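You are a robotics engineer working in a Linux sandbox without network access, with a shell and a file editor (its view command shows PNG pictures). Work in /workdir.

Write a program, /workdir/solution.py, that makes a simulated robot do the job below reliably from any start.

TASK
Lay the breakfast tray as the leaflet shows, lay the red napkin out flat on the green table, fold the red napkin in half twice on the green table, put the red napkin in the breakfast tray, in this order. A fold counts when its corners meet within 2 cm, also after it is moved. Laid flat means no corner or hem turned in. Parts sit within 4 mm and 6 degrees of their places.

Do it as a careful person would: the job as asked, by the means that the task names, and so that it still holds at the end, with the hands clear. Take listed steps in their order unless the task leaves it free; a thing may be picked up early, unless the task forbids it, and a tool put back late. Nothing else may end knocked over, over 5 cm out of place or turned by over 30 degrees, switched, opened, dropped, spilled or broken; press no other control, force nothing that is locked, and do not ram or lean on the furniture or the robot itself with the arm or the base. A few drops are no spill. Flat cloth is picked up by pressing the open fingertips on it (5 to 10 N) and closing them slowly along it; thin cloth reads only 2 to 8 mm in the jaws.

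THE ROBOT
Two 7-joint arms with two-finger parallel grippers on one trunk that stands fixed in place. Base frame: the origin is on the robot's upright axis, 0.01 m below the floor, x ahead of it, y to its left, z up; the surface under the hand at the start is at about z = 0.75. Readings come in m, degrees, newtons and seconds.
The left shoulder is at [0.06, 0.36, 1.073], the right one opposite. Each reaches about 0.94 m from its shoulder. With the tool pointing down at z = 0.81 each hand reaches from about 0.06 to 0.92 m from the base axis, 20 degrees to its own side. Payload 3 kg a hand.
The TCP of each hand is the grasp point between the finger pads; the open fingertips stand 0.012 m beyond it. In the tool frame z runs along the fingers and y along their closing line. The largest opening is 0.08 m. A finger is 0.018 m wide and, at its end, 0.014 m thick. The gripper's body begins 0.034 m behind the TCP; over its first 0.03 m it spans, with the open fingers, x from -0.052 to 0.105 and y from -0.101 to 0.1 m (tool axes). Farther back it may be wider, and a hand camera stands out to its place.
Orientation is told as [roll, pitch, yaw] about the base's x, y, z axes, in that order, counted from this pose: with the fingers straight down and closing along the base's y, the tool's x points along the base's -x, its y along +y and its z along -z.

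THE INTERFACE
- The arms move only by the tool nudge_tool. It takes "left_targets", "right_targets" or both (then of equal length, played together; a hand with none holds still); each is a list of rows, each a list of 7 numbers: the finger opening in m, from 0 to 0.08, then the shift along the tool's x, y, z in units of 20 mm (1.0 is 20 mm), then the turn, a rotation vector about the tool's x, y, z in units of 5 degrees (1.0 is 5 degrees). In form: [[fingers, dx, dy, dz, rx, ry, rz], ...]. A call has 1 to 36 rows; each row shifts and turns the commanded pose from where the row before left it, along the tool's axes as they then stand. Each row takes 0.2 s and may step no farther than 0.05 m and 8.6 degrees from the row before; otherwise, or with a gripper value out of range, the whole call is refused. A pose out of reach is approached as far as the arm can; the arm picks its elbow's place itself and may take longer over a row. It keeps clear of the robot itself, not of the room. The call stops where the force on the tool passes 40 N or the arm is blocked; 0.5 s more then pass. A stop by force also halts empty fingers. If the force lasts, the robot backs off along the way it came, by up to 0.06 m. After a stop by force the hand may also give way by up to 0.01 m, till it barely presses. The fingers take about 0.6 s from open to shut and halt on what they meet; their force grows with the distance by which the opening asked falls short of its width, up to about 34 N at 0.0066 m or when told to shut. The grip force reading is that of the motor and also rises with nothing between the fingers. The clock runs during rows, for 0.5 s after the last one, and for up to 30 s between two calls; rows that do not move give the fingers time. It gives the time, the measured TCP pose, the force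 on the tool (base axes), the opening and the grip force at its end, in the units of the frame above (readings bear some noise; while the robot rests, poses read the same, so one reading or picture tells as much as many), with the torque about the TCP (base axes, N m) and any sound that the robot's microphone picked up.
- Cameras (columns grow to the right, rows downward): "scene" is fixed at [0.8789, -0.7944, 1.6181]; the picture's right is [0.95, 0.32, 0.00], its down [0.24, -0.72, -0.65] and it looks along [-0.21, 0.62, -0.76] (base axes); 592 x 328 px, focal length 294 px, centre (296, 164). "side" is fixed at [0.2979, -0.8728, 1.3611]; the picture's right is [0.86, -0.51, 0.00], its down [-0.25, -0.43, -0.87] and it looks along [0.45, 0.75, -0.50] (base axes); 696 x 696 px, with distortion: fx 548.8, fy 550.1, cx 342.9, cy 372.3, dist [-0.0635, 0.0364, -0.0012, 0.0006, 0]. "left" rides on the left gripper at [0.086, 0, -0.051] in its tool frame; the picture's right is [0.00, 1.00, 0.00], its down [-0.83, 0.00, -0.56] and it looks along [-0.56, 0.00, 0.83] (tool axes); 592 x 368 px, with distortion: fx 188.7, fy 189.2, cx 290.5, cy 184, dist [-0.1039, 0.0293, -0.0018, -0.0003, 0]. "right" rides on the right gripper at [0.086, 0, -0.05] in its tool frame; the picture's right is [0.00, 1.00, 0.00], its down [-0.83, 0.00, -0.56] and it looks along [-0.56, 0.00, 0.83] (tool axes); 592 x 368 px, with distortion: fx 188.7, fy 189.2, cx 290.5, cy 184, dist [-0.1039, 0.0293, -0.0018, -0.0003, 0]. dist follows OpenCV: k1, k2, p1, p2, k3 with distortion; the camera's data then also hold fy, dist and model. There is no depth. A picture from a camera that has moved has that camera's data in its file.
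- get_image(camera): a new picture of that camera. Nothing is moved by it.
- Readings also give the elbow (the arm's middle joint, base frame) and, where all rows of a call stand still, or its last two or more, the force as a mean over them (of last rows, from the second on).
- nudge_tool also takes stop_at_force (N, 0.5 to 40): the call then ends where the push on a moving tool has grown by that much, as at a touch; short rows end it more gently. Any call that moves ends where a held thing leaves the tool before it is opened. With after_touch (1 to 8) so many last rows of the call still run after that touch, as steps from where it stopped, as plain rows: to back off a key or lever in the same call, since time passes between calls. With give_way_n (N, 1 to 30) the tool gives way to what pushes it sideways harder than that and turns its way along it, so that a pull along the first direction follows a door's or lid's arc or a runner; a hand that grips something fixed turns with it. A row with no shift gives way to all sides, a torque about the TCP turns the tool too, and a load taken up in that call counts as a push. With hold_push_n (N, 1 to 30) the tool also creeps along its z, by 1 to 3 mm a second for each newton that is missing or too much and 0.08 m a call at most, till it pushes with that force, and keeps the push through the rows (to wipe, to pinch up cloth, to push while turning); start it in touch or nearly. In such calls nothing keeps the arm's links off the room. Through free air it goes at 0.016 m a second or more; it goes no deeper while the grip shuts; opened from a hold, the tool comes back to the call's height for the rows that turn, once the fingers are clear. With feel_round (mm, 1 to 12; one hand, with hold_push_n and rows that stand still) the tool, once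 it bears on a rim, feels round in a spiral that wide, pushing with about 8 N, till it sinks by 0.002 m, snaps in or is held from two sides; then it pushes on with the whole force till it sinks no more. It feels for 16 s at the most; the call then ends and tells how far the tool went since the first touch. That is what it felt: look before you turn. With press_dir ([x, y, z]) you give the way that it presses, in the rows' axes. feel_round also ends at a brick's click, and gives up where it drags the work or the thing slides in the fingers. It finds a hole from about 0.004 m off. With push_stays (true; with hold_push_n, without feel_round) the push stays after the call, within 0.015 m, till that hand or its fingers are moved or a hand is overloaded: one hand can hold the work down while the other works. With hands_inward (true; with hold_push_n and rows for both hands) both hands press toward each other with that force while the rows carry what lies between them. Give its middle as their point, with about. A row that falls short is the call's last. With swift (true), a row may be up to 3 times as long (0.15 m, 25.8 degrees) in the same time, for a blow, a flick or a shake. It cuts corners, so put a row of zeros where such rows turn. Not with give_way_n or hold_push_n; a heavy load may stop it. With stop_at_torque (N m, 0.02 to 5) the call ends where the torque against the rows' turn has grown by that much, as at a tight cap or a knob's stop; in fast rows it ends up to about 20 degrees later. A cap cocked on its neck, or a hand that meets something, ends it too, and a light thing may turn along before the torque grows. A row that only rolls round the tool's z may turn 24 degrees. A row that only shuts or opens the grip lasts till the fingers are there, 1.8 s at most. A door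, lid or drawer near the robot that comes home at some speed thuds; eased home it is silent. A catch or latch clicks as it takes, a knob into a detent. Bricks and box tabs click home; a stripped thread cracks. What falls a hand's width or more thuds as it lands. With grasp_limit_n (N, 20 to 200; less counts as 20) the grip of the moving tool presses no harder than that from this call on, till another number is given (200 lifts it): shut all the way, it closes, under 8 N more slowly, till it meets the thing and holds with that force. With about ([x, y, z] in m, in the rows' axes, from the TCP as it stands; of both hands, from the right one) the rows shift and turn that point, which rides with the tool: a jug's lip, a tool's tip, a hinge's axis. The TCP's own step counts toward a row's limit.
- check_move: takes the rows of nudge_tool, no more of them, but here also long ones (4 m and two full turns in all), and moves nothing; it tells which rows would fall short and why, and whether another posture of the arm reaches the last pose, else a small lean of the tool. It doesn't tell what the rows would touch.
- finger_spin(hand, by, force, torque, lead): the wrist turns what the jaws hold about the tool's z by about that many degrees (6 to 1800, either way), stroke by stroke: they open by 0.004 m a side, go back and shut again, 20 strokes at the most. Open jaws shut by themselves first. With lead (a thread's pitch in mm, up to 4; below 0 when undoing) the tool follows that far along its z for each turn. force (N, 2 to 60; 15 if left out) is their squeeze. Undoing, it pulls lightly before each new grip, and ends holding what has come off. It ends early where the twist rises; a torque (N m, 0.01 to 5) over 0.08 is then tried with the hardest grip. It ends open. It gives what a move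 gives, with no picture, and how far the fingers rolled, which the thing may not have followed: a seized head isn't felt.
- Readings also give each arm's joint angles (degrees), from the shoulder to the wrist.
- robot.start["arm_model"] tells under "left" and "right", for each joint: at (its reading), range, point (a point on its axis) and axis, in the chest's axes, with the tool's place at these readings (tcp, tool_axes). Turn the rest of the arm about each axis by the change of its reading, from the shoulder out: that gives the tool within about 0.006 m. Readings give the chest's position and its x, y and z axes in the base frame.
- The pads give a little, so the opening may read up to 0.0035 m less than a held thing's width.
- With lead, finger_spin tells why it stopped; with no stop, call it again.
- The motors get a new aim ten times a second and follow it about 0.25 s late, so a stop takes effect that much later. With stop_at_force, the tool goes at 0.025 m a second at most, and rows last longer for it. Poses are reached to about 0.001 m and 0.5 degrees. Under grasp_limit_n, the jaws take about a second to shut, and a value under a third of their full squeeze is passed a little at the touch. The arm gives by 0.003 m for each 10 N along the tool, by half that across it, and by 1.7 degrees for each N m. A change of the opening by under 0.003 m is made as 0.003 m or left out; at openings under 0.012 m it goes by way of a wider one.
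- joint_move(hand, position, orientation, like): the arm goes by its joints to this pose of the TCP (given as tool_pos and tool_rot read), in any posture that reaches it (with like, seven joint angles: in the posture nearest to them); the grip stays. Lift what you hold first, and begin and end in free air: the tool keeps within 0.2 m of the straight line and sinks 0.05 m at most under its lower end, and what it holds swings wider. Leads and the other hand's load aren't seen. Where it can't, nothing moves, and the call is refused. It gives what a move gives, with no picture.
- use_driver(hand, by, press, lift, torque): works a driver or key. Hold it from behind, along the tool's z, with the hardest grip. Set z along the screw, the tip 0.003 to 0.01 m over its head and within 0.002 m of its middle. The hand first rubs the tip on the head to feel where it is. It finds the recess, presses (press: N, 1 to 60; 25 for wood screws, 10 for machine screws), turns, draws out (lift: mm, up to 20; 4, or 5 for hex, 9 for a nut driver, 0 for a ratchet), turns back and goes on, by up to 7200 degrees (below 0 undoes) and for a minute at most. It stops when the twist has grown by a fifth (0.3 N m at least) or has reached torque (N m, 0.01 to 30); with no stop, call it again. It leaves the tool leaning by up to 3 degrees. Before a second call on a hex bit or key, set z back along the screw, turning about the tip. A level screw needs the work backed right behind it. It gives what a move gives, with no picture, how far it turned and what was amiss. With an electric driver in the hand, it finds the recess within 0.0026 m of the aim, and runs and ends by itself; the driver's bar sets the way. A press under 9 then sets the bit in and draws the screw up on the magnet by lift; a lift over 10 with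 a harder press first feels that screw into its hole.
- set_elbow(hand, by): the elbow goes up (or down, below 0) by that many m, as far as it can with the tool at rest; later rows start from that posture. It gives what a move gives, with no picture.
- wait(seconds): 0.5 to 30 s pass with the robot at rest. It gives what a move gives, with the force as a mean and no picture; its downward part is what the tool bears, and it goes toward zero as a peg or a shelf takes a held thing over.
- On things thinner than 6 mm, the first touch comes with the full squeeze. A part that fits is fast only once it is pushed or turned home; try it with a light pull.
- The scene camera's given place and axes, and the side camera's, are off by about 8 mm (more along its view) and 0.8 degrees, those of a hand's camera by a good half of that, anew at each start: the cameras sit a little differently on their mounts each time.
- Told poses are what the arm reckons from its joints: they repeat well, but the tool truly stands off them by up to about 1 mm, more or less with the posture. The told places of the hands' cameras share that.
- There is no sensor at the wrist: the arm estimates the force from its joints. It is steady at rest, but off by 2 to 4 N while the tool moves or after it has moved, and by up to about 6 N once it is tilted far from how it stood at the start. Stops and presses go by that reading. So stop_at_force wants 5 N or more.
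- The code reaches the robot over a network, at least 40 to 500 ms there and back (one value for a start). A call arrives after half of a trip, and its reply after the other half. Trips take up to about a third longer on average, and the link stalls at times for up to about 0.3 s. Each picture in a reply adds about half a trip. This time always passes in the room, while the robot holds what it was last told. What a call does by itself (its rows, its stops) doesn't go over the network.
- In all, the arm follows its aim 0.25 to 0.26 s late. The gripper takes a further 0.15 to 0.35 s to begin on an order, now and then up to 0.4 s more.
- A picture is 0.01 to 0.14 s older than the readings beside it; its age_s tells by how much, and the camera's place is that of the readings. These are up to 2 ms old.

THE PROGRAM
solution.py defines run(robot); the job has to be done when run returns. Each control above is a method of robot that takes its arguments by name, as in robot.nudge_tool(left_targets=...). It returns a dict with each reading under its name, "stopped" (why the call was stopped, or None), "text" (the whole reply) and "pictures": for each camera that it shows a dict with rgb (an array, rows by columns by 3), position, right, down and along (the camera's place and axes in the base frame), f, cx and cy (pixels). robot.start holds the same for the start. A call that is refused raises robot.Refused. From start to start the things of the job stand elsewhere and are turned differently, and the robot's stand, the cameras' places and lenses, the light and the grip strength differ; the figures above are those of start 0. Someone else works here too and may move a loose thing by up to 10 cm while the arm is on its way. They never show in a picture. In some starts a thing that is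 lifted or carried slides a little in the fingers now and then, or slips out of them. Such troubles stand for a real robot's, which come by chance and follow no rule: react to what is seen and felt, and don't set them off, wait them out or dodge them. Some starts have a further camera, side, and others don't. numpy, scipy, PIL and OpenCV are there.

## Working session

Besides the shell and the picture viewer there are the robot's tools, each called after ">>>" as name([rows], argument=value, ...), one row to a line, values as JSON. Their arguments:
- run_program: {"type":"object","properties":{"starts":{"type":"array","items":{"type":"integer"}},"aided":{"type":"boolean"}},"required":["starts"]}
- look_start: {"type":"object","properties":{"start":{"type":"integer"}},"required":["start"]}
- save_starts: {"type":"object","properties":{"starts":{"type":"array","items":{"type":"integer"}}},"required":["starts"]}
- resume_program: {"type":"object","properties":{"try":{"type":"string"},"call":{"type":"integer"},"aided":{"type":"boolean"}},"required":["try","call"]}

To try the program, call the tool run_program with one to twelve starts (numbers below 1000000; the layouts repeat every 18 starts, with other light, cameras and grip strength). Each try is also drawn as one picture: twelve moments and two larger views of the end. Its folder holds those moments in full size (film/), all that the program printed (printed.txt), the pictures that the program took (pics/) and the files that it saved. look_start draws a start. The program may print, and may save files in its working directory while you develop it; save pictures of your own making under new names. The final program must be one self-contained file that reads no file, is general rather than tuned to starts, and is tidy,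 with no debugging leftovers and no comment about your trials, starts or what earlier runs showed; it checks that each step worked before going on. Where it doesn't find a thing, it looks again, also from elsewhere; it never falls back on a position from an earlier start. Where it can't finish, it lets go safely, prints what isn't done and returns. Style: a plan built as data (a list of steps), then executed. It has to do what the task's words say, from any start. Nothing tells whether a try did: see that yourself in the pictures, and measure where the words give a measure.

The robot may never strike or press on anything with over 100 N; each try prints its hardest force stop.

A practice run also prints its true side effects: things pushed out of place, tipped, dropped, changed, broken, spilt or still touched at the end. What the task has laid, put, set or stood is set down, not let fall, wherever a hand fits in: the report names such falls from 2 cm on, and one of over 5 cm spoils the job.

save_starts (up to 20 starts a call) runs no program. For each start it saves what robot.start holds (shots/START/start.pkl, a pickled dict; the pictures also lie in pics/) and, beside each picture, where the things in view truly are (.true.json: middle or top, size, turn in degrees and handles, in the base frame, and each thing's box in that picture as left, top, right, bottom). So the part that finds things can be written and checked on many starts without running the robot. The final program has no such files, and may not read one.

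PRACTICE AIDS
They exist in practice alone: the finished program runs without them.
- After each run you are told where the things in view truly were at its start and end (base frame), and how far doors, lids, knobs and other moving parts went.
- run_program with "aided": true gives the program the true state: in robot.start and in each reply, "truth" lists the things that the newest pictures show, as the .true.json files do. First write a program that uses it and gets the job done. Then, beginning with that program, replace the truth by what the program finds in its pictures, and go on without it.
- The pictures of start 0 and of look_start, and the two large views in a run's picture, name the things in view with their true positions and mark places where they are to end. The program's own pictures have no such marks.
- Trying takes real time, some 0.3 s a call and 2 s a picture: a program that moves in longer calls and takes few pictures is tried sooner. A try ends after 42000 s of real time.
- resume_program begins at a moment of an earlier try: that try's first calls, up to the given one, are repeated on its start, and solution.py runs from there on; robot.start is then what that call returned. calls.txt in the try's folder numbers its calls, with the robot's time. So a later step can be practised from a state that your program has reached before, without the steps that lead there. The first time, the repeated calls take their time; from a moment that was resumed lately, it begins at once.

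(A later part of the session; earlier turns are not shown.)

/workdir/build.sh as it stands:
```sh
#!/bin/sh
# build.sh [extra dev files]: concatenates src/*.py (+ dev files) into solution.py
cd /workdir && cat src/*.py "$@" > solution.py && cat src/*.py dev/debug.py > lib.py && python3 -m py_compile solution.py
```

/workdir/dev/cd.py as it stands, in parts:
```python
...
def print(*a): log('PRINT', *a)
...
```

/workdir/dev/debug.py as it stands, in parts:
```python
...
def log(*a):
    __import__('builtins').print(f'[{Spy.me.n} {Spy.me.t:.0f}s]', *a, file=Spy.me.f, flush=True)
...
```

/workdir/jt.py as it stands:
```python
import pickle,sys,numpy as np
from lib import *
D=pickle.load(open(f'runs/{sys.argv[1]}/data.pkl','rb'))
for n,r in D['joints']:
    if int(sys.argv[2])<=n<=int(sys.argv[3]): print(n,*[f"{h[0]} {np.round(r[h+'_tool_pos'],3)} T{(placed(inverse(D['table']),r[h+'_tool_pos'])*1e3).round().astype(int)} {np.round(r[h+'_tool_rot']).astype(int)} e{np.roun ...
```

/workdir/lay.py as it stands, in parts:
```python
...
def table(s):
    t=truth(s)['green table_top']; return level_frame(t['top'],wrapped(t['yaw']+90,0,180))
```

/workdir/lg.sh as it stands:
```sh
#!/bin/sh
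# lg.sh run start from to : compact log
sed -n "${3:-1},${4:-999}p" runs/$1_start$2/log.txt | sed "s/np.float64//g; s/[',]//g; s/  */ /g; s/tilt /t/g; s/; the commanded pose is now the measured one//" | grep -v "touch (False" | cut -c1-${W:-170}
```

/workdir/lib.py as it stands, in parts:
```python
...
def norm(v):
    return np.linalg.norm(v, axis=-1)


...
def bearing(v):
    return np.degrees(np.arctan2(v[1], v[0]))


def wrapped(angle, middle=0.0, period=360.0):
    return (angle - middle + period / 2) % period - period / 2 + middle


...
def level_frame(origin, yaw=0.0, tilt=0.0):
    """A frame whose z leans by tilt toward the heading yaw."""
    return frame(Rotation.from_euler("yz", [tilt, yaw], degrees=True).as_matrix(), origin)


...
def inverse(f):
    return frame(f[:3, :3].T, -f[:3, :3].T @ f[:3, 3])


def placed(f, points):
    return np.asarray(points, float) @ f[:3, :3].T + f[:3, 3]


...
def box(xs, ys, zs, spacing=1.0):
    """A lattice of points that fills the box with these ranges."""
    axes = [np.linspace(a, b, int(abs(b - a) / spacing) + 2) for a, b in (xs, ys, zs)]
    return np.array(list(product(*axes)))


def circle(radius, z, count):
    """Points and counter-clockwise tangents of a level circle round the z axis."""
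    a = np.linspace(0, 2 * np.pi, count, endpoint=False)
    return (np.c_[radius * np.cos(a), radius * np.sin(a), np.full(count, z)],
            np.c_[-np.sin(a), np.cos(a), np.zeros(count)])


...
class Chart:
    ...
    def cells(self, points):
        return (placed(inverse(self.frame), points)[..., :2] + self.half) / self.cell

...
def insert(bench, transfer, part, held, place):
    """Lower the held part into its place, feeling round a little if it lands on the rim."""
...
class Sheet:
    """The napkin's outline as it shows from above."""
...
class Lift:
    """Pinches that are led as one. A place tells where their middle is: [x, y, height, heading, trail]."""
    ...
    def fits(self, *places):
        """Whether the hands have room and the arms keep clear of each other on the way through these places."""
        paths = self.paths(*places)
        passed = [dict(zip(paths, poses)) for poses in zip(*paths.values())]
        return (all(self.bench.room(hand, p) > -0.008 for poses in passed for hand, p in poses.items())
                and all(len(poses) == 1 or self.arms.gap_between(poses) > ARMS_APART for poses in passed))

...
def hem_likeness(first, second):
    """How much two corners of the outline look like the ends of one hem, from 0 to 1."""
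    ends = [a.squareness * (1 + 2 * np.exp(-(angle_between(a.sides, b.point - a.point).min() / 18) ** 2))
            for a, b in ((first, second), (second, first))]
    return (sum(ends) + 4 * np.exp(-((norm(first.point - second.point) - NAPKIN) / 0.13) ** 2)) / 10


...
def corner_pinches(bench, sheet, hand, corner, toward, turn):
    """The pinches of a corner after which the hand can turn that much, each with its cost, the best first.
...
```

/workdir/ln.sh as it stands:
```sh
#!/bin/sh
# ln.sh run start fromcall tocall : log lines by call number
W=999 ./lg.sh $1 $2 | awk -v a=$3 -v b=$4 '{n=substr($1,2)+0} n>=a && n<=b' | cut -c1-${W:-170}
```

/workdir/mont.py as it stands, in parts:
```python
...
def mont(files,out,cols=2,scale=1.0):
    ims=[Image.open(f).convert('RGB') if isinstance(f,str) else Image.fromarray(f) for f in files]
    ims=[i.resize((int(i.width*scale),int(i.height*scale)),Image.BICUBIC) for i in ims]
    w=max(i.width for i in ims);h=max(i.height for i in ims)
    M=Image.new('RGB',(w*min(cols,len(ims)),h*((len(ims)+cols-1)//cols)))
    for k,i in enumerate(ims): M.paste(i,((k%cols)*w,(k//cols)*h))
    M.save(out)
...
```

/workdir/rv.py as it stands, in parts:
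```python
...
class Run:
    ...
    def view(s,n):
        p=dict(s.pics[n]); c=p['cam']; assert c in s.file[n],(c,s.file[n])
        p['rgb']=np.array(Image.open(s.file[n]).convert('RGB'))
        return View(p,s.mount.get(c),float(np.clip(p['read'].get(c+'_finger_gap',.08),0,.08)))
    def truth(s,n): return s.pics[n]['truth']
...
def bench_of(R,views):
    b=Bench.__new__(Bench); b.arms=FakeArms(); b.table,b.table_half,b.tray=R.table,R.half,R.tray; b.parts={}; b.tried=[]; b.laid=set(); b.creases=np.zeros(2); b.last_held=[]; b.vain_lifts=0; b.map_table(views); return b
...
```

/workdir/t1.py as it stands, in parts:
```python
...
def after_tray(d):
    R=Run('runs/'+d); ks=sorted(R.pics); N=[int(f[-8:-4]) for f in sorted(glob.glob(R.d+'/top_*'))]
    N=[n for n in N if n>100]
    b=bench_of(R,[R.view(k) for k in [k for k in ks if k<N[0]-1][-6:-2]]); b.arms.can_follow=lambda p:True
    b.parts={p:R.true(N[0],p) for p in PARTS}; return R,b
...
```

View /workdir/pics/a.png

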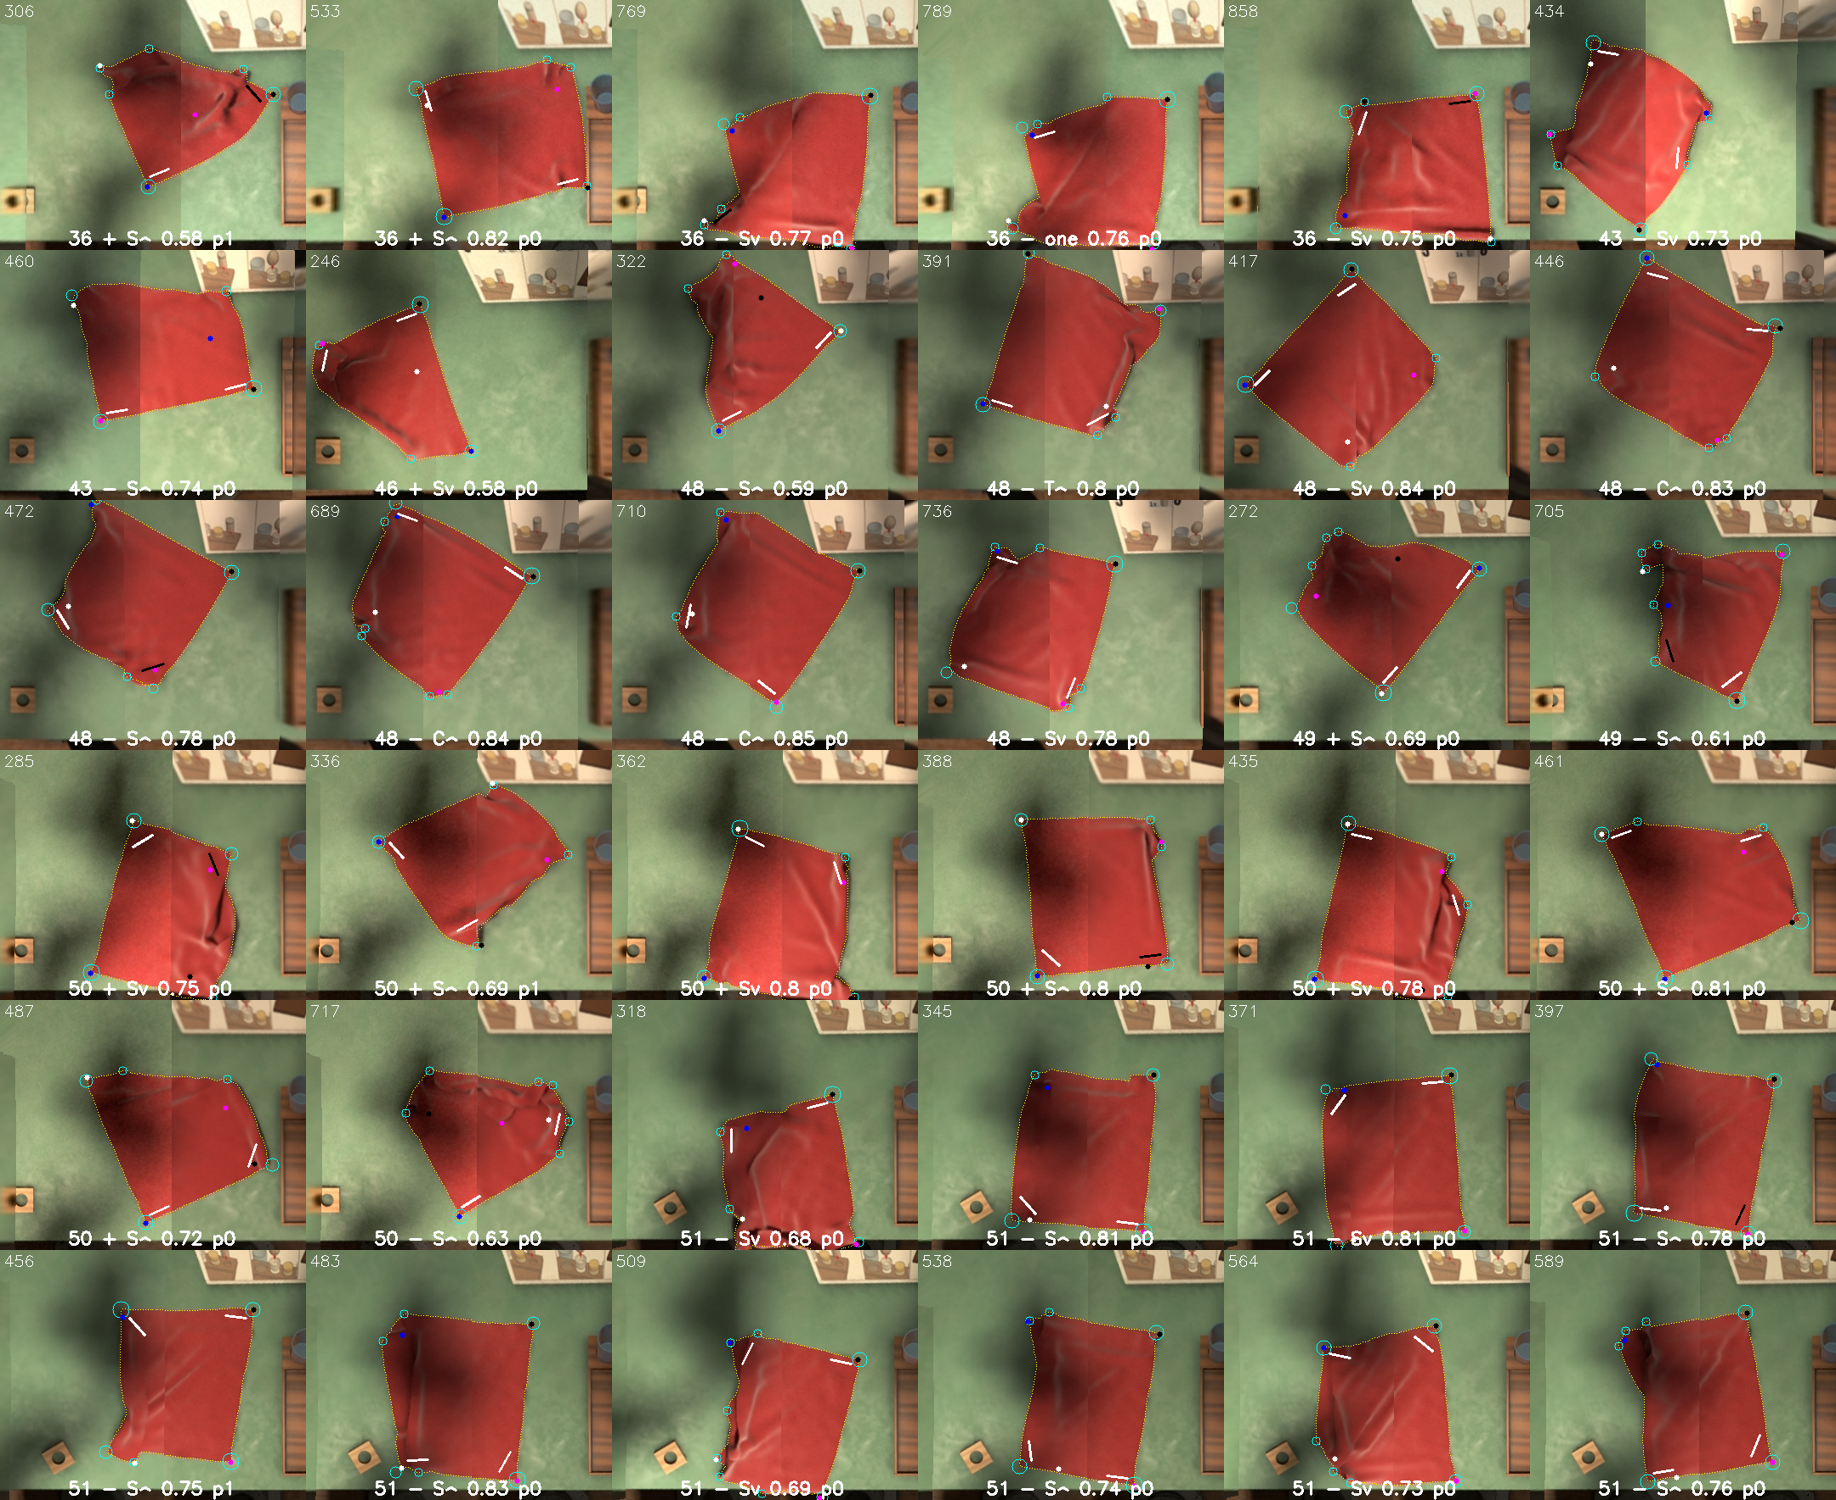

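```bash
cd /workdir && grep -n -B1 -A6 "^HAND_BODY\|^FOREARM\|^UNDER_WRIST" src/20_shapes.py | head -40; cat rv.py t1.py | cut -c1-200; cat mock.py | cut -c1-200
```

```text
13-    [[-5.9, 39.8, 11.3], [-7.8, 39.8, 7.6]]])
14:HAND_BODY = np.vstack([box((-0.019, 0.019), (-0.104, 0.104), (-0.06, -0.034), 0.016),
15-                       box((-0.032, 0.032), (-0.104, 0.104), (-0.11, -0.07), 0.03),
16-                       box((-0.052, -0.03), (-0.02, 0.02), (-0.083, -0.043), 0.016),
17-                       box((0.06, 0.108), (-0.02, 0.02), (-0.085, -0.046), 0.016),
18-                       box((-0.02, 0.02), (-0.088, 0.088), (-0.16, -0.13)),
19-                       box((-0.05, 0.05), (-0.06, 0.06), (-0.26, -0.14), 0.045)])
20-# The forearm's core and the wrist's underside, in a level frame at the top of the hand, x away from the shoulder.
21:FOREARM, FOREARM_RADIUS = np.vstack([[0, 0, 0], box((-0.36, -0.088), (-0.07, 0), (0, 0), 0.05)[::2]]), 0.055
22:UNDER_WRIST = box((-0.18, -0.02), (-0.13, 0.055), (-0.045, -0.045), 0.06)[::2]
23-LINE_OF_SIGHT = np.linspace([0.08, 0, -0.045], [0.03, 0, 0.0], 8)
24-
25-TRAY_HALF = np.array([0.158, 0.124])
26-TRAY_TOP, TRAY_FLOOR = 0.018, 0.006
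27-TRAY_BED, TRAY_BED_HALF = np.array([-0.034, 0.0, TRAY_FLOOR]), 0.118
28-WELLS = [(0.121, 0.080, 0.0265), (0.121, 0.020, 0.0215), (0.121, -0.036, 0.0225), (0.121, -0.088, 0.0175)]
"""load a run's pictures as Views: R=Run(folder); R.view(n) with n the spy's call number"""
import pickle,glob,os,numpy as np,cv2
from PIL import Image
import lib
from lib import *
from mont import mont
lib.log=lambda *a:None
class Run:
    def __init__(s,d):
        s.d=d; s.D=D=pickle.load(open(d+'/data.pkl','rb'))
        files=sorted([f for f in glob.glob(d+'/pics/*.png') if not os.path.basename(f).startswith('000_')],key=lambda f:int(os.path.basename(f).split('_')[0]))
        ks=sorted(D['pics']); files=files[-len(ks):]
        s.file=dict(zip(ks,files)); s.pics=D['pics']
        s.mount={}
        for h,(t,e) in D['mount'].items(): s.mount[h]=Mount(t); s.mount[h].error=e
        s.table,s.half,s.tray=D['table'],D['half'],D['tray']
    def view(s,n):
        p=dict(s.pics[n]); c=p['cam']; assert c in s.file[n],(c,s.file[n])
        p['rgb']=np.array(Image.open(s.file[n]).convert('RGB'))
        return View(p,s.mount.get(c),float(np.clip(p['read'].get(c+'_finger_gap',.08),0,.08)))
    def truth(s,n): return s.pics[n]['truth']
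    def true(s,n,part):
        t=s.truth(n).get(TRUE[part]); return None if t is None else level_frame(t['centre'],t['yaw']-90,t['tilt'])
def draw(v,items,centre=None,half=60,S=5):
    im=v.rgb.astype(np.uint8)
    if centre is None: x0=y0=0; 
    else:
        c=v.project(np.array(centre)); x0=int(np.clip(c[0]-half,0,im.shape[1]-2*half)); y0=int(np.clip(c[1]-half,0,im.shape[0]-2*half)); im=im[y0:y0+2*half,x0:x0+2*half]
    im=cv2.resize(im,None,fx=S,fy=S,interpolation=cv2.INTER_CUBIC)
    for it in items:
        if len(it)==3: shape,where,col=it; P=placed(where,shape(placed(inverse(where),v.eye)).points)
        else: P,col=it
        for p in v.project(np.array(P,float)): cv2.circle(im,(int((p[0]-x0+.5)*S),int((p[1]-y0+.5)*S)),2,col,-1)
    return im
class FakeArms(Arms):
    def __init__(s):
        s.shoulder={'left':np.array([.06,.36,1.073]),'right':np.array([.06,-.36,1.073])}
def bench_of(R,views):
    b=Bench.__new__(Bench); b.arms=FakeArms(); b.table,b.table_half,b.tray=R.table,R.half,R.tray; b.parts={}; b.tried=[]; b.laid=set(); b.creases=np.zeros(2); b.last_held=[]; b.vain_lifts=0; b.map_tab
def chart_pic(b):
    c=b.chart; im=np.zeros(c.bare.shape+(3,),np.uint8); im[c.bare]=(60,140,60); im[c.closest["foreign"]]+=np.uint8(70); im[c.cloth]=(200,40,40); im[b.on_tray]=(150,100,50); im[b.tall]=(60,60,255)
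    return im[::-1,::-1].copy()
from rv import *
import time,sys
np.set_printoptions(precision=2,suppress=True)
def after_tray(d):
    R=Run('runs/'+d); ks=sorted(R.pics); N=[int(f[-8:-4]) for f in sorted(glob.glob(R.d+'/top_*'))]
    N=[n for n in N if n>100]
    b=bench_of(R,[R.view(k) for k in [k for k in ks if k<N[0]-1][-6:-2]]); b.arms.can_follow=lambda p:True
    b.parts={p:R.true(N[0],p) for p in PARTS}; return R,b
class Fake:
    def __init__(s,f,l,w):
        c=placed(f,[[l/2,w/2,0],[-l/2,w/2,0],[-l/2,-w/2,0],[l/2,-w/2,0]]); s.c=c; s.edge=np.vstack([np.linspace(a,b,50) for a,b in zip(c,np.roll(c,-1,0))]); s.f=f
    def quadrangle(s,facing):
        k=int(round(wrapped(facing-bearing(s.f[:,0]))/90)); c=np.roll(s.c,-k,0); return Quadrangle(c,norm(np.roll(c,-1,0)-c),c,0,np.zeros(4))
Lift.get_ready=lambda *a:None; Lift.press_and_slide=lambda l,m:None
if __name__=='__main__':
  for d in sys.argv[1:]:
    R,b=after_tray(d); t0=time.time(); yaw=bearing(b.table[:,0]); T=lambda l:f'{(placed(inverse(b.table),l[1][:3])[:2]*100).round().astype(int)}@{l[1][3]-yaw:.0f} {l[0]:.1f}'
    st={hand: pose([0, 0.14 * SIDE[hand], 0]) for hand in HANDS}; out=[]
    for w in (180,0):
        l=find_lanes(b,st,BY_A_HEM,yaw+w+np.arange(-30,21,10))[0]; lane=l[1]; out.append(T(l))
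    F=Fake(level_frame(at_height(behind(lane,.165,0)[:3],b.top),lane[3]),NAPKIN,NAPKIN)
    o=list(islice(lifts_to_fold(b,F,FIRST_FOLD),3)); out.append(''.join('ny'[pull_taut(b,F.c[k::2],.02)] for k in (0,1)))
    if o:
        lift,lane,dr=o[0]; out.append(f'| F1 r{dr.run:.2f} t{lane[4]:.0f}'+T(find_lanes(b,lift.stance(),dr,[lane[3]])[0])); b.creases=np.r_[lane[3],0]; ns=[]
        for turn,dx,dy in ((0,0,0),(8,0,0),(-8,0,0),(0,.02,0),(0,-.02,0),(0,0,.02),(0,0,-.02)):
            o=list(islice(lifts_to_fold(b,Fake(level_frame(at_height(behind(lane,.078,0)[:3]+[dx,dy,0],b.top),lane[3]+turn),NAPKIN/2,NAPKIN),SECOND_FOLD),1)); ns.append(len(o))
            if o and len(ns)==1: out.append(f'| F2 t{o[0][1][4]:.0f}'+T(find_lanes(b,o[0][0].stance(),o[0][2],[o[0][1][3]])[0]))
        out.append(''.join(map(str,ns)))
    print(d[9:],b.table[:2,3],round(yaw),*out,f'{time.time()-t0:.0f}s',flush=True)
"""smoke test of the napkin stage of solution.py with a kinematic fake robot"""
import os,sys,pickle,numpy as np,cv2,inspect
os.makedirs('/tmp/mock',exist_ok=True); sys.path.insert(0,'/workdir'); os.chdir('/tmp/mock')
import solution as S
from solution import *
D=pickle.load(open('/workdir/runs/015_start8/data.pkl','rb')); P0=[p for p in D['pics'].values() if p['cam']=='left'][0]
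def rect(f,x0,x1,w): return placed(f,[[x1,w/2,0],[x0,w/2,0],[x0,-w/2,0],[x1,-w/2,0]])
class R:
    class Refused(Exception): pass
    def __init__(s):
        s.f={h:tool_frame(pose([.5,.25*SIDE[h],1.0])) for h in HANDS}; s.g=dict.fromkeys(HANDS,.08); s.cloth=rect(D['table']@level_frame([-.14,.1,0]),-.1,.1,.3); s.start=s.wait()
        K=np.array([[P0['f'],0,P0['cx']-.5],[0,P0['fy'],P0['cy']-.5],[0,0,1]]); px=np.indices((368,592))[::-1].reshape(2,-1).T.astype(float)
        s.rays=np.c_[cv2.undistortPoints(px[:,None],K,np.array(P0['dist'],float))[:,0],np.ones(len(px))]
    def wait(s,**k):
        r={'time_s':0,'text':'time_s','stopped':None,'chest axes':np.eye(3),'chest position':[0,0,1.073],'truth':[dict(name='red napkin',own_corners=s.cloth,lies_open=1,centre=s.cloth.mean(0),top_z=.7
        for h in HANDS: p=tool_pose(s.f[h]); r.update({h+'_tool_pos':p[:3],h+'_tool_rot':p[3:],h+'_finger_gap':max(s.g[h],.002),h+'_force':[0,0,0],h+'_elbow':[.1,.36*SIDE[h],1.3],h+'_joint angles':[0]
        return r
    def joint_move(s,**k): return s.wait()
    def check_move(s,**k): return {'text':''}
    def nudge_tool(s,**k):
        n={len(k[h+'_targets']) for h in HANDS if h+'_targets' in k}; assert len(n)==1 and 0<max(n)<=36
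        for h in HANDS:
            f0=s.f[h]
            for r in k.get(h+'_targets',[]):
                r=np.array(r); m=3 if k.get('swift') else 1; assert 0<=r[0]<=.08 and norm(r[1:4])*.02<=.05*m and norm(r[4:])*5<=8.6*m,r
                s.g[h]=r[0]; s.f[h]=s.f[h]@frame(Rotation.from_rotvec(r[4:]*5,degrees=True).as_matrix(),r[1:4]*.02)
            if h+'_targets' in k and k.get('hold_push_n') and s.g[h]==.08: s.cloth=placed(s.f[h]@inverse(f0),s.cloth)
        return s.wait()
    def get_image(s,camera):
        h=camera if camera in HANDS else 'left'; t,e=D['mount'][h]; c=s.f[h]@t; ct=c@shifted(np.eye(4),e); d=s.rays@ct[:3,:3].T
        p=ct[:3,3]+d*((D['table'][2,3]-ct[2,3])/np.minimum(d[:,2],-1e-3))[:,None]; im=np.full((len(p),3),120,np.uint8)
        for q,col in ((rect(D['table'],-.35,.35,.99),(100,130,95)),(rect(D['tray'],-.158,.158,.248),(140,80,45)),(rect(D['table']@level_frame([.2,-.2,0]),-.1,.1,.42),(220,210,200)),(s.cloth,(200,50,50
            im[np.all([np.cross(b-a,p-a)[:,2]>0 for a,b in zip(q,np.roll(q,-1,0))],0)]=col
        r=s.wait(); r['pictures']={camera:dict({k:P0[k] for k in ('f','fy','cx','cy','dist')},rgb=im.reshape(368,592,3),position=c[:3,3],right=c[:3,0],down=c[:3,1],along=c[:3,2])}; return r
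r=R()
def bearings(b):
    for h in HANDS: b.arms.mount[h].error=D['mount'][h][1]
    b.table,b.table_half,b.tray=D['table'],D['half'],D['tray']; b.map_table(b.look_from_above())
_lay=Lift.lay
def lay(l,lane,d,*a): _lay(l,lane,d,*a); r.cloth=rect(level_frame([*lane[:2],l.bench.top],lane[3]),.015-d.length,.015,.185 if d.width==SECOND_FOLD.drape.width else .364)
Lift.lay=lay
_un=Lift.push_over
def un(l,*a):
    _un(l,*a)
    if len(l.pinches)==1: r.cloth=rect(D['tray']@level_frame([-.03,0,0],45),-.09,.09,.18)
Lift.push_over=un
S.PLAN[:]=[Step('b',bearings,(),1)]+[s._replace(attempts=2) for s in S.PLAN if 'napkin' in s.name and 'off' not in s.name]
S.run(r)
if os.path.exists('log.txt'): os.system("grep -A12 -E 'Traceback' log.txt | tail -8; grep -E 'PRINT|END' log.txt | cut -c1-150; rm log.txt")
```

```bash
cd /workdir && cat > t23.py <<'EOF'
"""t23.py RUN_startN..: for each planned lift, the best corner pair at any angle and whether two hands can take it"""
from t1 import *
import re,ast
def states(d):
    last=None
    for l in open(f'runs/{d}/log.txt'):
        if '] sheet' in l and '[[' in l:
            m=re.search(r'sheet \[(.*?)\] (\d+) (\(.*\))',l); o,op,_=ast.literal_eval(m.group(3)); last=(int(l.split()[0][1:]),np.array(o),op)
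        elif ('HANG2' in l or 'hang_by_one' in l) and last: yield last; last=None
def sheet_at(R,b,n): return Sheet(b,[R.view(k) for k in (n-1,n)])
if __name__=='__main__':
  for d in sys.argv[1:]:
    R,b=after_tray(d); out=[]
    for n,o,op in states(d):
        try: s=sheet_at(R,b,n)
        except Exception as e: continue
        o=placed(b.table,o/1e3); P=[(a,c) for a,c in product(s.corners,repeat=2) if norm(a.point-c.point)>.2]
        if not P: continue
        a,c=max(P,key=lambda p:hem_likeness(*p)+1e-6*(p[0].point-p[1].point)[1]); ang=bearing(a.point-c.point)-90
        if abs(ang)<60 or hem_likeness(a,c)<.55: continue
        i,j=[int(norm(o-x.point).argmin()) for x in (a,c)]; true=(i-j)%2==1 and max(norm(o[i]-a.point),norm(o[j]-c.point))<.025
        res=''
        for l,r in ((a,c),(c,a)):
            ahead=wrapped(bearing(l.point-r.point)-90); A=corner_pinches(b,s,'left',l,r.point-l.point,-ahead)[:4]; B=corner_pinches(b,s,'right',r,l.point-r.point,-ahead)[:4]
            res+='L' if not A else 'R' if not B else 'y' if any((lambda L:L.fits(L.place))(Lift(b,{'left':x,'right':y},ahead)) for (_,x),(_,y) in product(A,B)) else 'c'
        side='l' if (a.point+c.point)[1]/2>s.middle[1] else 'r'
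        out.append(f'{n}:{op}{side}{ang:.0f}{"T" if true else "f"}{res}')
    print(d[9:],b.table[:2,3],*out,flush=True)
EOF
./build.sh dev/debug.py dev/cd.py dev/r4.py; export OMP_NUM_THREADS=1; (python3 t23.py 074_start36 074_start43 074_start46 074_start48 > /tmp/a1 2>&1 &) ; python3 t23.py 074_start49 074_start50 074_start51 074_start53 2>&1 | tail -8; sleep 10; tail -8 /tmp/a1
```

```text
49 [0.72 0.07] 316:0.99r85Tyc 387:0.93r84Tyc 448:0.98r85Tyc 595:0.45r-64Tcc 616:0.46r-65Tcc 637:0.46r-65Tcc 658:0.46r-62Tcc 705:0.61r77Tyc 726:0.6r76Tyc 752:0.53r-74Tcc
50 [ 0.78 -0.07] 285:0.75l76Tyc 306:0.72l76Tyc 362:0.8l78Tyc 388:0.8l-83TcR 409:0.78l-85TcR 435:0.78l80Tyc 487:0.72l-66TyR 558:0.97l81TRc 755:0.87l88TRc
51 [ 0.77 -0.1 ] 318:0.68r-86TRL 371:0.81r90TcL 397:0.78r75TyL 418:0.78r74TyL 456:0.75r76TyL 483:0.83r78TyL 509:0.69r69fLR 538:0.74r76TyL 564:0.73r-88Tyy 589:0.76r-86TLc 615:0.73l76fyc 795:0.73l69TRc 821:0.75l77Tyc
53 [0.76 0.07] 489:0.96r87TRL 586:0.83r89Tyc 612:0.79r-78Tyc 638:0.9r-66Tyc 678:0.83r-85Tcc 701:0.83r-83TLc 796:0.95r90Tyc
36 [0.77 0.03] 397:0.44r74TRc 533:0.82l-77fcR 618:0.47l-83fRL 789:0.76r85fLR
43 [ 0.66 -0.13] 275:0.53r-66fyc 637:0.96l63TRc 681:0.93l64TRL 902:0.97l87TRc
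46 [ 0.57 -0.14] 246:0.58r-72Tyy
48 [ 0.62 -0.04] 364:0.88l66Tyc 391:0.8l77TRc 647:0.97l63TRR 668:0.94r61fyc 710:0.85r63Tyc 736:0.78r76Tyc
```

```bash
cd /workdir && cat t9.py | cut -c1-220; for a in "51 290 318" "43 275 300" "43 741 752" "43 783 795"; do echo "== $a"; ./ln.sh 074 $a | cut -c1-210; done; grep -h "passed\|blocked" runs/074_start*/log.txt | grep -v "limit of [5-9] N" | cut -c1-220 | head -20
```

```text
"""when did things other than the napkin move (napkin stage): t9.py RUN"""
import sys,glob,pickle,numpy as np
for d in sorted(glob.glob(f'runs/{sys.argv[1]}_start*'),key=lambda s:int(s.split('start')[1])):
    try: D=pickle.load(open(d+'/data.pkl','rb'))
    except Exception: continue
    last={}; out=[]
    for n in sorted(D['pics']):
        for k,t in D['pics'][n]['truth'].items():
            if 'centre' not in t or 'napkin' in k or not any(w in k for w in ('tray','rest','leaflet')): continue
            c=np.array(t['centre'])
            if k in last and np.linalg.norm(c-last[k][1])>.004: out.append(f"{k[:14]} {last[k][0]}-{n} {np.round((c-last[k][1])[:2]*1e3).astype(int)}")
            last[k]=(n,c)
    print(d[5:],'; '.join(out[:8]))
== 51 290 318
[292 550s] sheet [190 313 19 406] 63 ([[-14 143 16] [-33 -7 1] [40 -159 2] [-134 7 1]] 0.32 43)
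[294 554s] HANG2 slack 174
[298 567s] PINCH l gap 0.054 4.0 [-3 183] yaw -62 lean 0 sw 0
[298 567s] PINCH r gap 0.054 2.0 [-83 33] yaw 22 lean 0 sw 4
[303 581s] stretch 0.256
[309 594s] lay ([-286 68] 174 run10 [3.7 1.8] [[-19 -117 27] [-235 -73 8] [-293 94 7] [19 169 22]])
[314 606s] let_go_of_hem [[39 -78 18] [-178 -78 3] [-257 122 1] [74 171 1]]
[318 611s] sheet [306 274 366 280] 19 ([[-302 157 35] [-88 146 3] [-8 -55 1] [-363 -112 -4]] 0.68 50)
== 43 275 300
[275 484s] sheet [406 106 354 255] 27 ([[-43 354 1] [-2 253 0] [-299 100 0] [-81 240 6]] 0.53 40)
[277 487s] HANG2 slack -8
[281 500s] PINCH l gap 0.048 1.9 [1 267] yaw -16 lean 0 sw 2
[281 500s] PINCH r gap 0.048 1.9 [-264 127] yaw 112 lean 0 sw 4
[286 510s] stretch 0.276
[292 522s] lay ([61 108] -8 run60 [1.8 1.9] [[-300 224 0] [14 166 0] [24 -155 15] [-348 -148 0]])
[297 534s] let_go_of_hem [[-239 241 0] [89 167 0] [50 -202 0] [-304 -124 0]]
== 43 741 752
[743 1390s] sheet [368 356 364 351] 23 ([[187 255 0] [45 -44 4] [-270 49 0] [-156 383 0]] 0.93 9)
[750 1403s] pull_taut (True 35 [331 501 367 329 475 356])
== 43 783 795
[785 1462s] sheet [376 362 365 351] 18 ([[233 260 0] [79 -30 2] [-245 38 1] [-123 377 0]] 0.94 12)
[788 1468s] ! nudge_tool [stopped in row 11 (right hand): the force on the tool passed its limit at 79 N (the readings are from after the stop)]
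[788 1468s] SETBACK in pull_taut stopped in row 11 (right hand): the force on the tool passed its limit at 79 N (the readings are from after the stop)
[788 1468s] PRINT lay the napkin out flat: stopped in row 11 (right hand): the force on the tool passed its limit at 79 N (the readings are from after the stop)
[334 585s]   ! nudge_tool ['left hand out of reach, approached as far as the arm can: row 6 (row 6: the arm would meet the other arm; short by 0.012 m and 0.0 degrees)', 'the left wrist leant on something, up to 28 N', '
[334 585s] SETBACK in spread_napkin stopped in row 7 (left hand): the arm was blocked; the commanded pose is now the measured one
[334 585s] PRINT lay the napkin out flat: stopped in row 7 (left hand): the arm was blocked; the commanded pose is now the measured one
[788 1468s]   ! nudge_tool ['stopped in row 11 (right hand): the force on the tool passed its limit at 79 N (the readings are from after the stop); the commanded pose is now the measured one']
[788 1468s] SETBACK in pull_taut stopped in row 11 (right hand): the force on the tool passed its limit at 79 N (the readings are from after the stop); the commanded pose is now the measured one
[788 1468s] PRINT lay the napkin out flat: stopped in row 11 (right hand): the force on the tool passed its limit at 79 N (the readings are from after the stop); the commanded pose is now the measured one
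[346 748s]   ! nudge_tool ['the right forearm leant on something, up to 45 N', 'stopped in row 19 (right hand): the arm was blocked (forearm on the other arm); the commanded pose is now the measured one']
[473 997s]   ! nudge_tool ['stopped in row 5 (left hand): the arm was blocked (arm near the other arm); the commanded pose is now the measured one']
[473 997s] SETBACK in pick_up stopped in row 5 (left hand): the arm was blocked (arm near the other arm); the commanded pose is now the measured one
[473 997s] PRINT stand the salt shaker in the tray: stopped in row 5 (left hand): the arm was blocked (arm near the other arm); the commanded pose is now the measured one
```

```bash
cd /workdir && python3 jt.py 074_start43 785 789 | cut -c1-200; python3 jt.py 074_start43 744 750 | cut -c1-200; cat > /tmp/q.py <<'EOF'
import sys; sys.path.insert(0,'/workdir')
from t1 import *
R=Run('runs/074_start51'); ks=sorted(R.pics)
print([(k,R.truth(k)['egg rest']['yaw']) for k in ks[:200:25] if 'egg rest' in R.truth(k)])
R=Run('runs/074_start43'); ks=sorted(R.pics); print([k for k in ks if 690<k<790])
ims=[]
for hi in (200,662,772):
    vs=[k for k in ks if k<hi]; tops=[int(f[-8:-4]) for f in glob.glob(R.d+'/top_*')]; vs=[k for k in vs if k not in tops and k+1 not in tops][-4:]; print(vs)
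    b=bench_of(R,[R.view(k) for k in vs]); t=R.truth(vs[-1])['breakfast tray leaflet']; print(t['centre'],t['size'] if 'size' in t else t,t['yaw'],placed(inverse(b.table),t['centre']))
    h=(np.clip(b.fixed/.28,0,1)**.5*255).astype(np.uint8); im=np.dstack([h,h,h]); im[b.chart.cloth]=(200,40,40)
    f=level_frame(t['centre'],t['yaw']+90)
    for p in placed(f,box((-.096,.096),(-.21,.21),(0,0))): cv2.circle(im,tuple(int(x) for x in b.chart.cells(p)[::-1]),2,(0,255,255),-1)
    ims+=[im[::-1,::-1].copy(),b.chart.rgb.astype(np.uint8)[::-1,::-1].copy()]
mont(ims,'pics/a.png',2,1.6)
EOF
python3 /tmp/q.py
```

```text
786 l [0.617 0.198 1.089] T[-33 331 358] [  0   0 -88] e[0.22 0.47 1.33] F[0 1 0] r [ 0.632 -0.18   1.089] T[-33 -48 359] [ 0  0 92] e[ 0.23 -0.44  1.34] F[ 2  0 -1]
788 l [0.561 0.184 0.803] T[-90 319  73] [  0   0 -88] e[0.3  0.48 1.26] F[ 0  2 -1] r [ 0.763 -0.148  0.803] T[100 -20  73] [ 0  0 92] e[ 0.38 -0.39  1.15] F[ 2  0 -2]
789 l [0.561 0.184 0.805] T[-90 320  74] [  0   0 -88] e[0.3  0.48 1.26] F[-1  2 -1] r [ 0.762 -0.146  0.804] T[ 99 -18  73] [ 0  0 92] e[ 0.38 -0.39  1.15] F[ 1  0 -2]
744 l [0.6   0.24  1.089] T[-49 373 358] [  0   0 -88] e[0.17 0.44 1.37] F[-1  2  0] r [ 0.613 -0.138  1.09 ] T[-50  -4 360] [ 0  0 92] e[ 0.23 -0.42  1.34] F[ 1  0 -3]
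746 l [0.521 0.199 0.781] T[-130  335   51] [  0   0 -88] e[0.29 0.44 1.29] F[-1  2 -1] r [ 0.728 -0.157  0.783] T[ 65 -28  52] [ 0  0 92] e[ 0.37 -0.41  1.17] F[ 1  0 -1]
747 l [0.521 0.199 0.766] T[-130  336   35] [  0   0 -88] e[0.3  0.44 1.28] F[ 0  2 -1] r [ 0.728 -0.158  0.768] T[ 65 -29  38] [ 0  0 92] e[ 0.37 -0.4   1.16] F[ 2  0 -2]
748 l [0.521 0.199 0.755] T[-129  335   24] [  0   0 -88] e[0.3  0.44 1.28] F[0 3 0] r [ 0.728 -0.157  0.756] T[ 64 -28  25] [ 0  0 92] e[ 0.37 -0.4   1.15] F[1 2 0]
749 l [0.503 0.23  0.745] T[-146  367   14] [  0   0 -88] e[0.3  0.44 1.28] F[-1  1  1] r [ 0.729 -0.158  0.746] T[ 65 -28  15] [ 0  0 92] e[ 0.38 -0.4   1.15] F[ 1  0 -1]
750 l [0.503 0.23  0.805] T[-146  367   74] [  0   0 -88] e[0.26 0.44 1.32] F[0 2 0] r [ 0.728 -0.158  0.805] T[ 64 -29  75] [ 0  0 92] e[ 0.36 -0.4   1.18] F[ 2  1 -2]
[(2, -64.0), (56, -64.0), (121, -64.0), (185, -64.0), (288, -64.0), (509, -64.0), (715, -64.0)]
[708, 709, 720, 721, 731, 732, 742, 743, 752, 753, 767, 768, 770, 771, 773, 774, 784, 785]
[193, 194, 196, 197]
[0.874, -0.341, 0.864] [0.42, 0.193, 0.265] -84.0 [ 0.2  -0.22  0.13]
[652, 653, 655, 656]
[0.884, -0.344, 0.864] [0.42, 0.193, 0.265] -86.0 [ 0.21 -0.22  0.13]
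[767, 768, 770, 771]
[0.897, -0.345, 0.864] [0.42, 0.193, 0.265] -89.0 [ 0.23 -0.22  0.13]
```

View /workdir/pics/a.png

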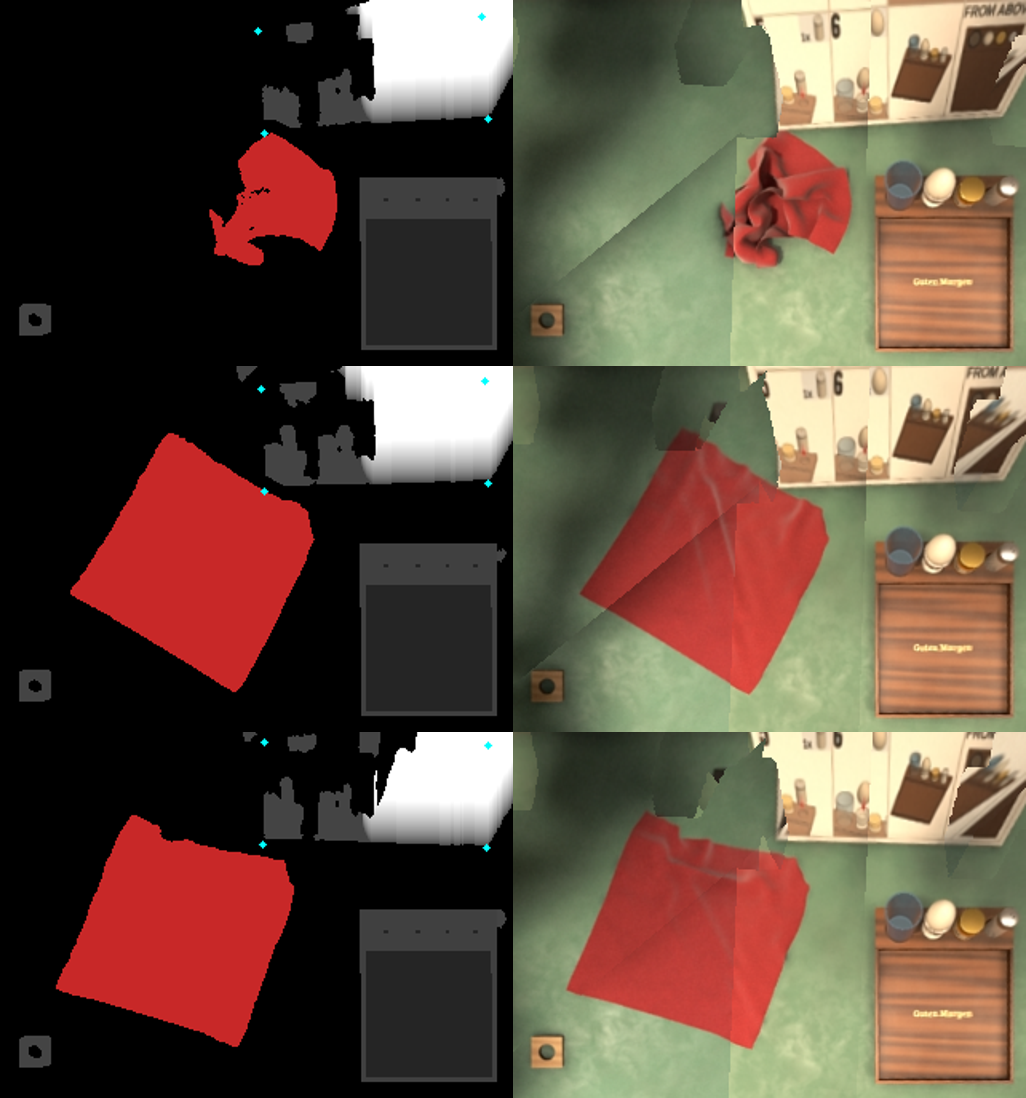

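```bash
cd /workdir && sed -n 1,95p src/30_view.py; sed -n 1,100p src/40_world.py
```

```text
# ---------------------------------------------------------------- pictures

class Mount:
    """Where a hand's camera is said to sit in the tool's frame, and how far off that it is."""

    def __init__(self, told):
        self.told, self.error = told, np.zeros(6)


def camera_frame(picture):
    axes = np.array([picture["right"], picture["down"], picture["along"]], float).T
    return frame(Rotation.from_matrix(axes).as_matrix(), picture["position"])


def sample(image, pixels):
    """The image's values at these (column, row) places, interpolated."""
    flat = np.clip(pixels, -9, 9999).astype(np.float32).reshape(-1, 2)
    grid = np.resize(flat, (len(flat) // 512 + 1, 512, 2))
    values = cv2.remap(image, grid, None, cv2.INTER_LINEAR, borderMode=cv2.BORDER_REPLICATE)
    return values.reshape(-1, *image.shape[2:])[:len(flat)].reshape(pixels.shape[:-1] + image.shape[2:])


class View:
    """One picture with its camera, its edges and its colours."""

    def __init__(self, picture, mount=None, gap=OPEN):
        self.rgb = np.asarray(picture["rgb"], np.float32)
        self.told, self.mount, self.gap = camera_frame(picture), mount, gap
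        self.focal = np.array([picture["f"], picture.get("fy", picture["f"])], float)
        self.centre = np.array([picture["cx"], picture["cy"]], float) - 0.5
        self.dist = np.array(picture.get("dist", np.zeros(5)), float)
        self.find_colours()
        self.settle()

    @cached_property
    def slopes(self):
        r, g, b = cv2.split(np.log(cv2.GaussianBlur(self.rgb, (0, 0), 0.8) + 15))
        tones = cv2.merge([(r + g + b) / 3, 2 * (r - g), 2 * (b - g)])
        return [cv2.Sobel(tones, cv2.CV_32F, dx, 1 - dx, scale=0.125) for dx in (1, 0)]

    def find_colours(self):
        """A mask for each colour. Tints are counted from the table's green, which takes out the cast."""
        r, g, b = cv2.split(np.log(cv2.GaussianBlur(self.rgb, (0, 0), 0.7) + 4))
        table = (g - r > 0.1) & (g - b > 0.15)
        usual = [np.median(c[table]) for c in (r - g, b - g)] if table.sum() > 500 else [-0.24, -0.3]
        red, blue = r - g - np.float32(usual[0]), b - g - np.float32(usual[1])
        green = (red < 0.2) & (abs(blue) < 0.19) & (red + blue < 0.28)
        levels = np.clip(100 + 500 * red * green, 0, 255).astype(np.uint8)
        redder = red - (cv2.medianBlur(levels, 61) - 100.0) / 500 > 0.09
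        cloth = (red > 0.5) & (blue > 0.14 - 0.6 * np.maximum(red - 0.8, 0))
        masks = {"green": green, "red": cloth,
                 "foreign": (redder | ~green) & ~cloth,
                 "blue": (blue > 0.15) & (red < blue - 0.05),
                 "gold": (red > 0.2) & (blue < -0.4),
                 "wood": (red > 0.45) & (blue < 0.14) & ~cloth,
                 "white": redder & (red < 0.6) & (blue > -0.15) & (blue < red + 0.05) | (g > np.log(250))}
        self.masks = {name: mask * np.uint8(255) for name, mask in masks.items()}

    def settle(self):
        """Take up the mount's present error: place the camera and mask the hand in its picture."""
        self.frame = self.told
        self.clear = np.zeros(self.rgb.shape[:2], np.float32)
        self.clear[3:-3, 3:-3] = 1
        if self.mount:
            self.frame = self.told @ shifted(np.eye(4), self.mount.error)
            self.tool = self.told @ inverse(self.mount.told)
            half = self.gap / 2
            pad = box((-0.0095, 0.0095), (half, half + 0.014), (-0.007, FINGERTIP))
            shank = np.vstack([box((-0.01, 0.01), (half + 0.008, half + 0.016), (-0.007, -0.005)),
                               box((-0.011, 0.011), (half + 0.004, half + 0.028), (-0.04, -0.028))])
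            shapes = [points * [1, side, 1] for points in (pad, shank) for side in (1, -1)]
            shapes += [box((-0.014, 0.014), (y, y + 0.02), (-0.06, -0.034)) for y in np.arange(-0.11, 0.1, 0.02)]
            for points in shapes:
                self.ignore(placed(self.tool, points))
        self.eye = self.frame[:3, 3]

    def ignore(self, points):
        """Mask what lies behind the convex thing that these points span."""
        hull = cv2.convexHull(np.round(self.project(points)).astype(np.int32))
        cv2.fillConvexPoly(self.clear, hull, 0)
        cv2.polylines(self.clear, [hull], True, 0, 4)

    def pixels(self, points):
        """Where points given in the camera's own frame show."""
        depth = np.maximum(points[..., 2], 1e-3)
        x, y = points[..., 0] / depth, points[..., 1] / depth
        k1, k2, p1, p2, k3 = self.dist
        r = np.minimum(x * x + y * y, 9.0)
        scale = 1 + r * (k1 + r * (k2 + r * k3))
        return np.stack([x * scale + 2 * p1 * x * y + p2 * (r + 2 * x * x),
                         y * scale + 2 * p2 * x * y + p1 * (r + 2 * y * y)], -1) * self.focal + self.centre

    def project(self, points):
        return self.pixels(placed(inverse(self.frame), points))

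# ---------------------------------------------------------------- finding things

class Chart:
    """A level grid of cells with, for each colour, the number of views that show it there."""

    def __init__(self, views, where, half, cell):
        self.frame, self.half, self.cell = where, np.asarray(half, float), cell
        cells = np.indices(np.round(2 * self.half / cell).astype(int) + 1)
        self.points = self.point(np.moveaxis(cells, 0, -1))
        colours = [view.colours(self.points) for view in views]
        self.count = {name: np.sum([c[name] for c in colours], axis=0, dtype=np.int16) for name in colours[0]}
        self.bare = self.count["green"] > 0
        self.covered = ~self.bare & (self.count["seen"] > 0)
        nearest = np.argmin([np.where(c["seen"], norm(self.points - view.eye), np.inf)
                             for c, view in zip(colours, views)], axis=0)
        self.closest = {name: np.choose(nearest, [c[name] for c in colours]) for name in colours[0]}
        self.rgb = np.choose(nearest[..., None], [sample(view.rgb, view.project(self.points)) for view in views])
        self.cloth = self.covered & (2 * self.count["red"] > self.count["seen"])

    def point(self, cells):
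        flat = np.asarray(cells, float) * self.cell - self.half
        return placed(self.frame, np.concatenate([flat, np.zeros_like(flat[..., :1])], -1))

    def cells(self, points):
        return (placed(inverse(self.frame), points)[..., :2] + self.half) / self.cell

    def read(self, layer, points, outside=0):
        cells = np.round(self.cells(points)).astype(int)
        inside = np.clip(cells, 0, np.array(layer.shape) - 1)
        return np.where((inside == cells).all(-1), layer[inside[..., 0], inside[..., 1]], outside)

    def distance_to(self, mask):
        return ndimage.distance_transform_edt(~mask) * self.cell if mask.any() else np.ones(mask.shape)

    def depth_in(self, mask):
        """How far each cell lies inside the mask; below zero, outside."""
        return self.distance_to(~mask) - self.distance_to(mask)

    def opened(self, mask, radius):
        """The mask without whatever is narrower than twice the radius."""
        return mask & (self.distance_to(self.distance_to(~mask) > radius) <= radius + self.cell)

    def rectangle(self, mask):
        """The smallest rectangle round the mask: its frame, x along the short side, and half sizes."""
        corners = self.point(cv2.boxPoints(cv2.minAreaRect(np.argwhere(mask).astype(np.float32))))
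        short, long = sorted(np.diff(corners[:3], axis=0), key=norm)
        return level_frame(corners.mean(axis=0), wrapped(bearing(short), 0, 180)), norm([short, long]) / 2


def patches(mask):
    """The connected patches of a mask, the largest first."""
    labels, _ = ndimage.label(mask)
    sizes = np.bincount(labels.ravel())[1:]
    return [labels == k + 1 for k in np.argsort(-sizes)[:24]]


def square_of_shifts(reach, step):
    ticks = np.arange(-reach, reach + step / 2, step)
    return np.array(list(product(ticks, ticks, [0.0])))


def best_shift(views, shape, where, shifts):
    scores = support(views, shape, where, shifts)
    return scores.max(), shifted(where, np.r_[shifts[scores.argmax()], 0, 0, 0])


MOUNT_SPREAD = [0.006] * 3 + [0.5] * 3


def pad_term(view, error):
    return view, pad_outline, lambda x: inverse(view.mount.told @ shifted(np.eye(4), error(x)))


def calibrate_on_pads(views):
    """Find how far a hand's camera sits off its told place from where it shows the open fingers."""
    mount, outline = views[0].mount, pad_outline(None)
    errors = box(*[(-0.016, 0.016)] * 3, 0.0013)
    back = inverse(mount.told)
    pixels, out = views[0].trace(placed(back, outline.points) - errors[:, None], outline.tangents @ back[:3, :3].T)
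    light = np.log(np.max([view.rgb.mean(axis=2) for view in views], axis=0) + 10)
    contrast = np.minimum(sample(light, pixels + 2.5 * out) - sample(light, pixels - 2.5 * out), 0.5)
    rough = np.r_[errors[contrast.mean(axis=1).argmax()], 0, 0, 0]
    mount.error = rough + fit([pad_term(view, lambda x: rough + x) for view in views], MOUNT_SPREAD, (4, 2))
    for view in views:
        view.settle()


def calibrate_on_tray(views, tray):
    """Refine both cameras' mounts and the tray's frame together; gives the latter."""
    mounts = list({id(view.mount): view.mount for view in views}.values())
    terms = []
    for view in views:
        def error(x, mount=view.mount):
            return mount.error + x[6:].reshape(-1, 6)[mounts.index(mount)]

        def to_camera(x, view=view, error=error):
            return inverse(view.told @ shifted(np.eye(4), error(x))) @ shifted(tray, x)

        terms += [pad_term(view, error), (view, tray_outline, to_camera)]
    found = fit(terms, [0.01, 0.01, 0.01, 0, 0, 2] + MOUNT_SPREAD * len(mounts), (5, 2.5))
```

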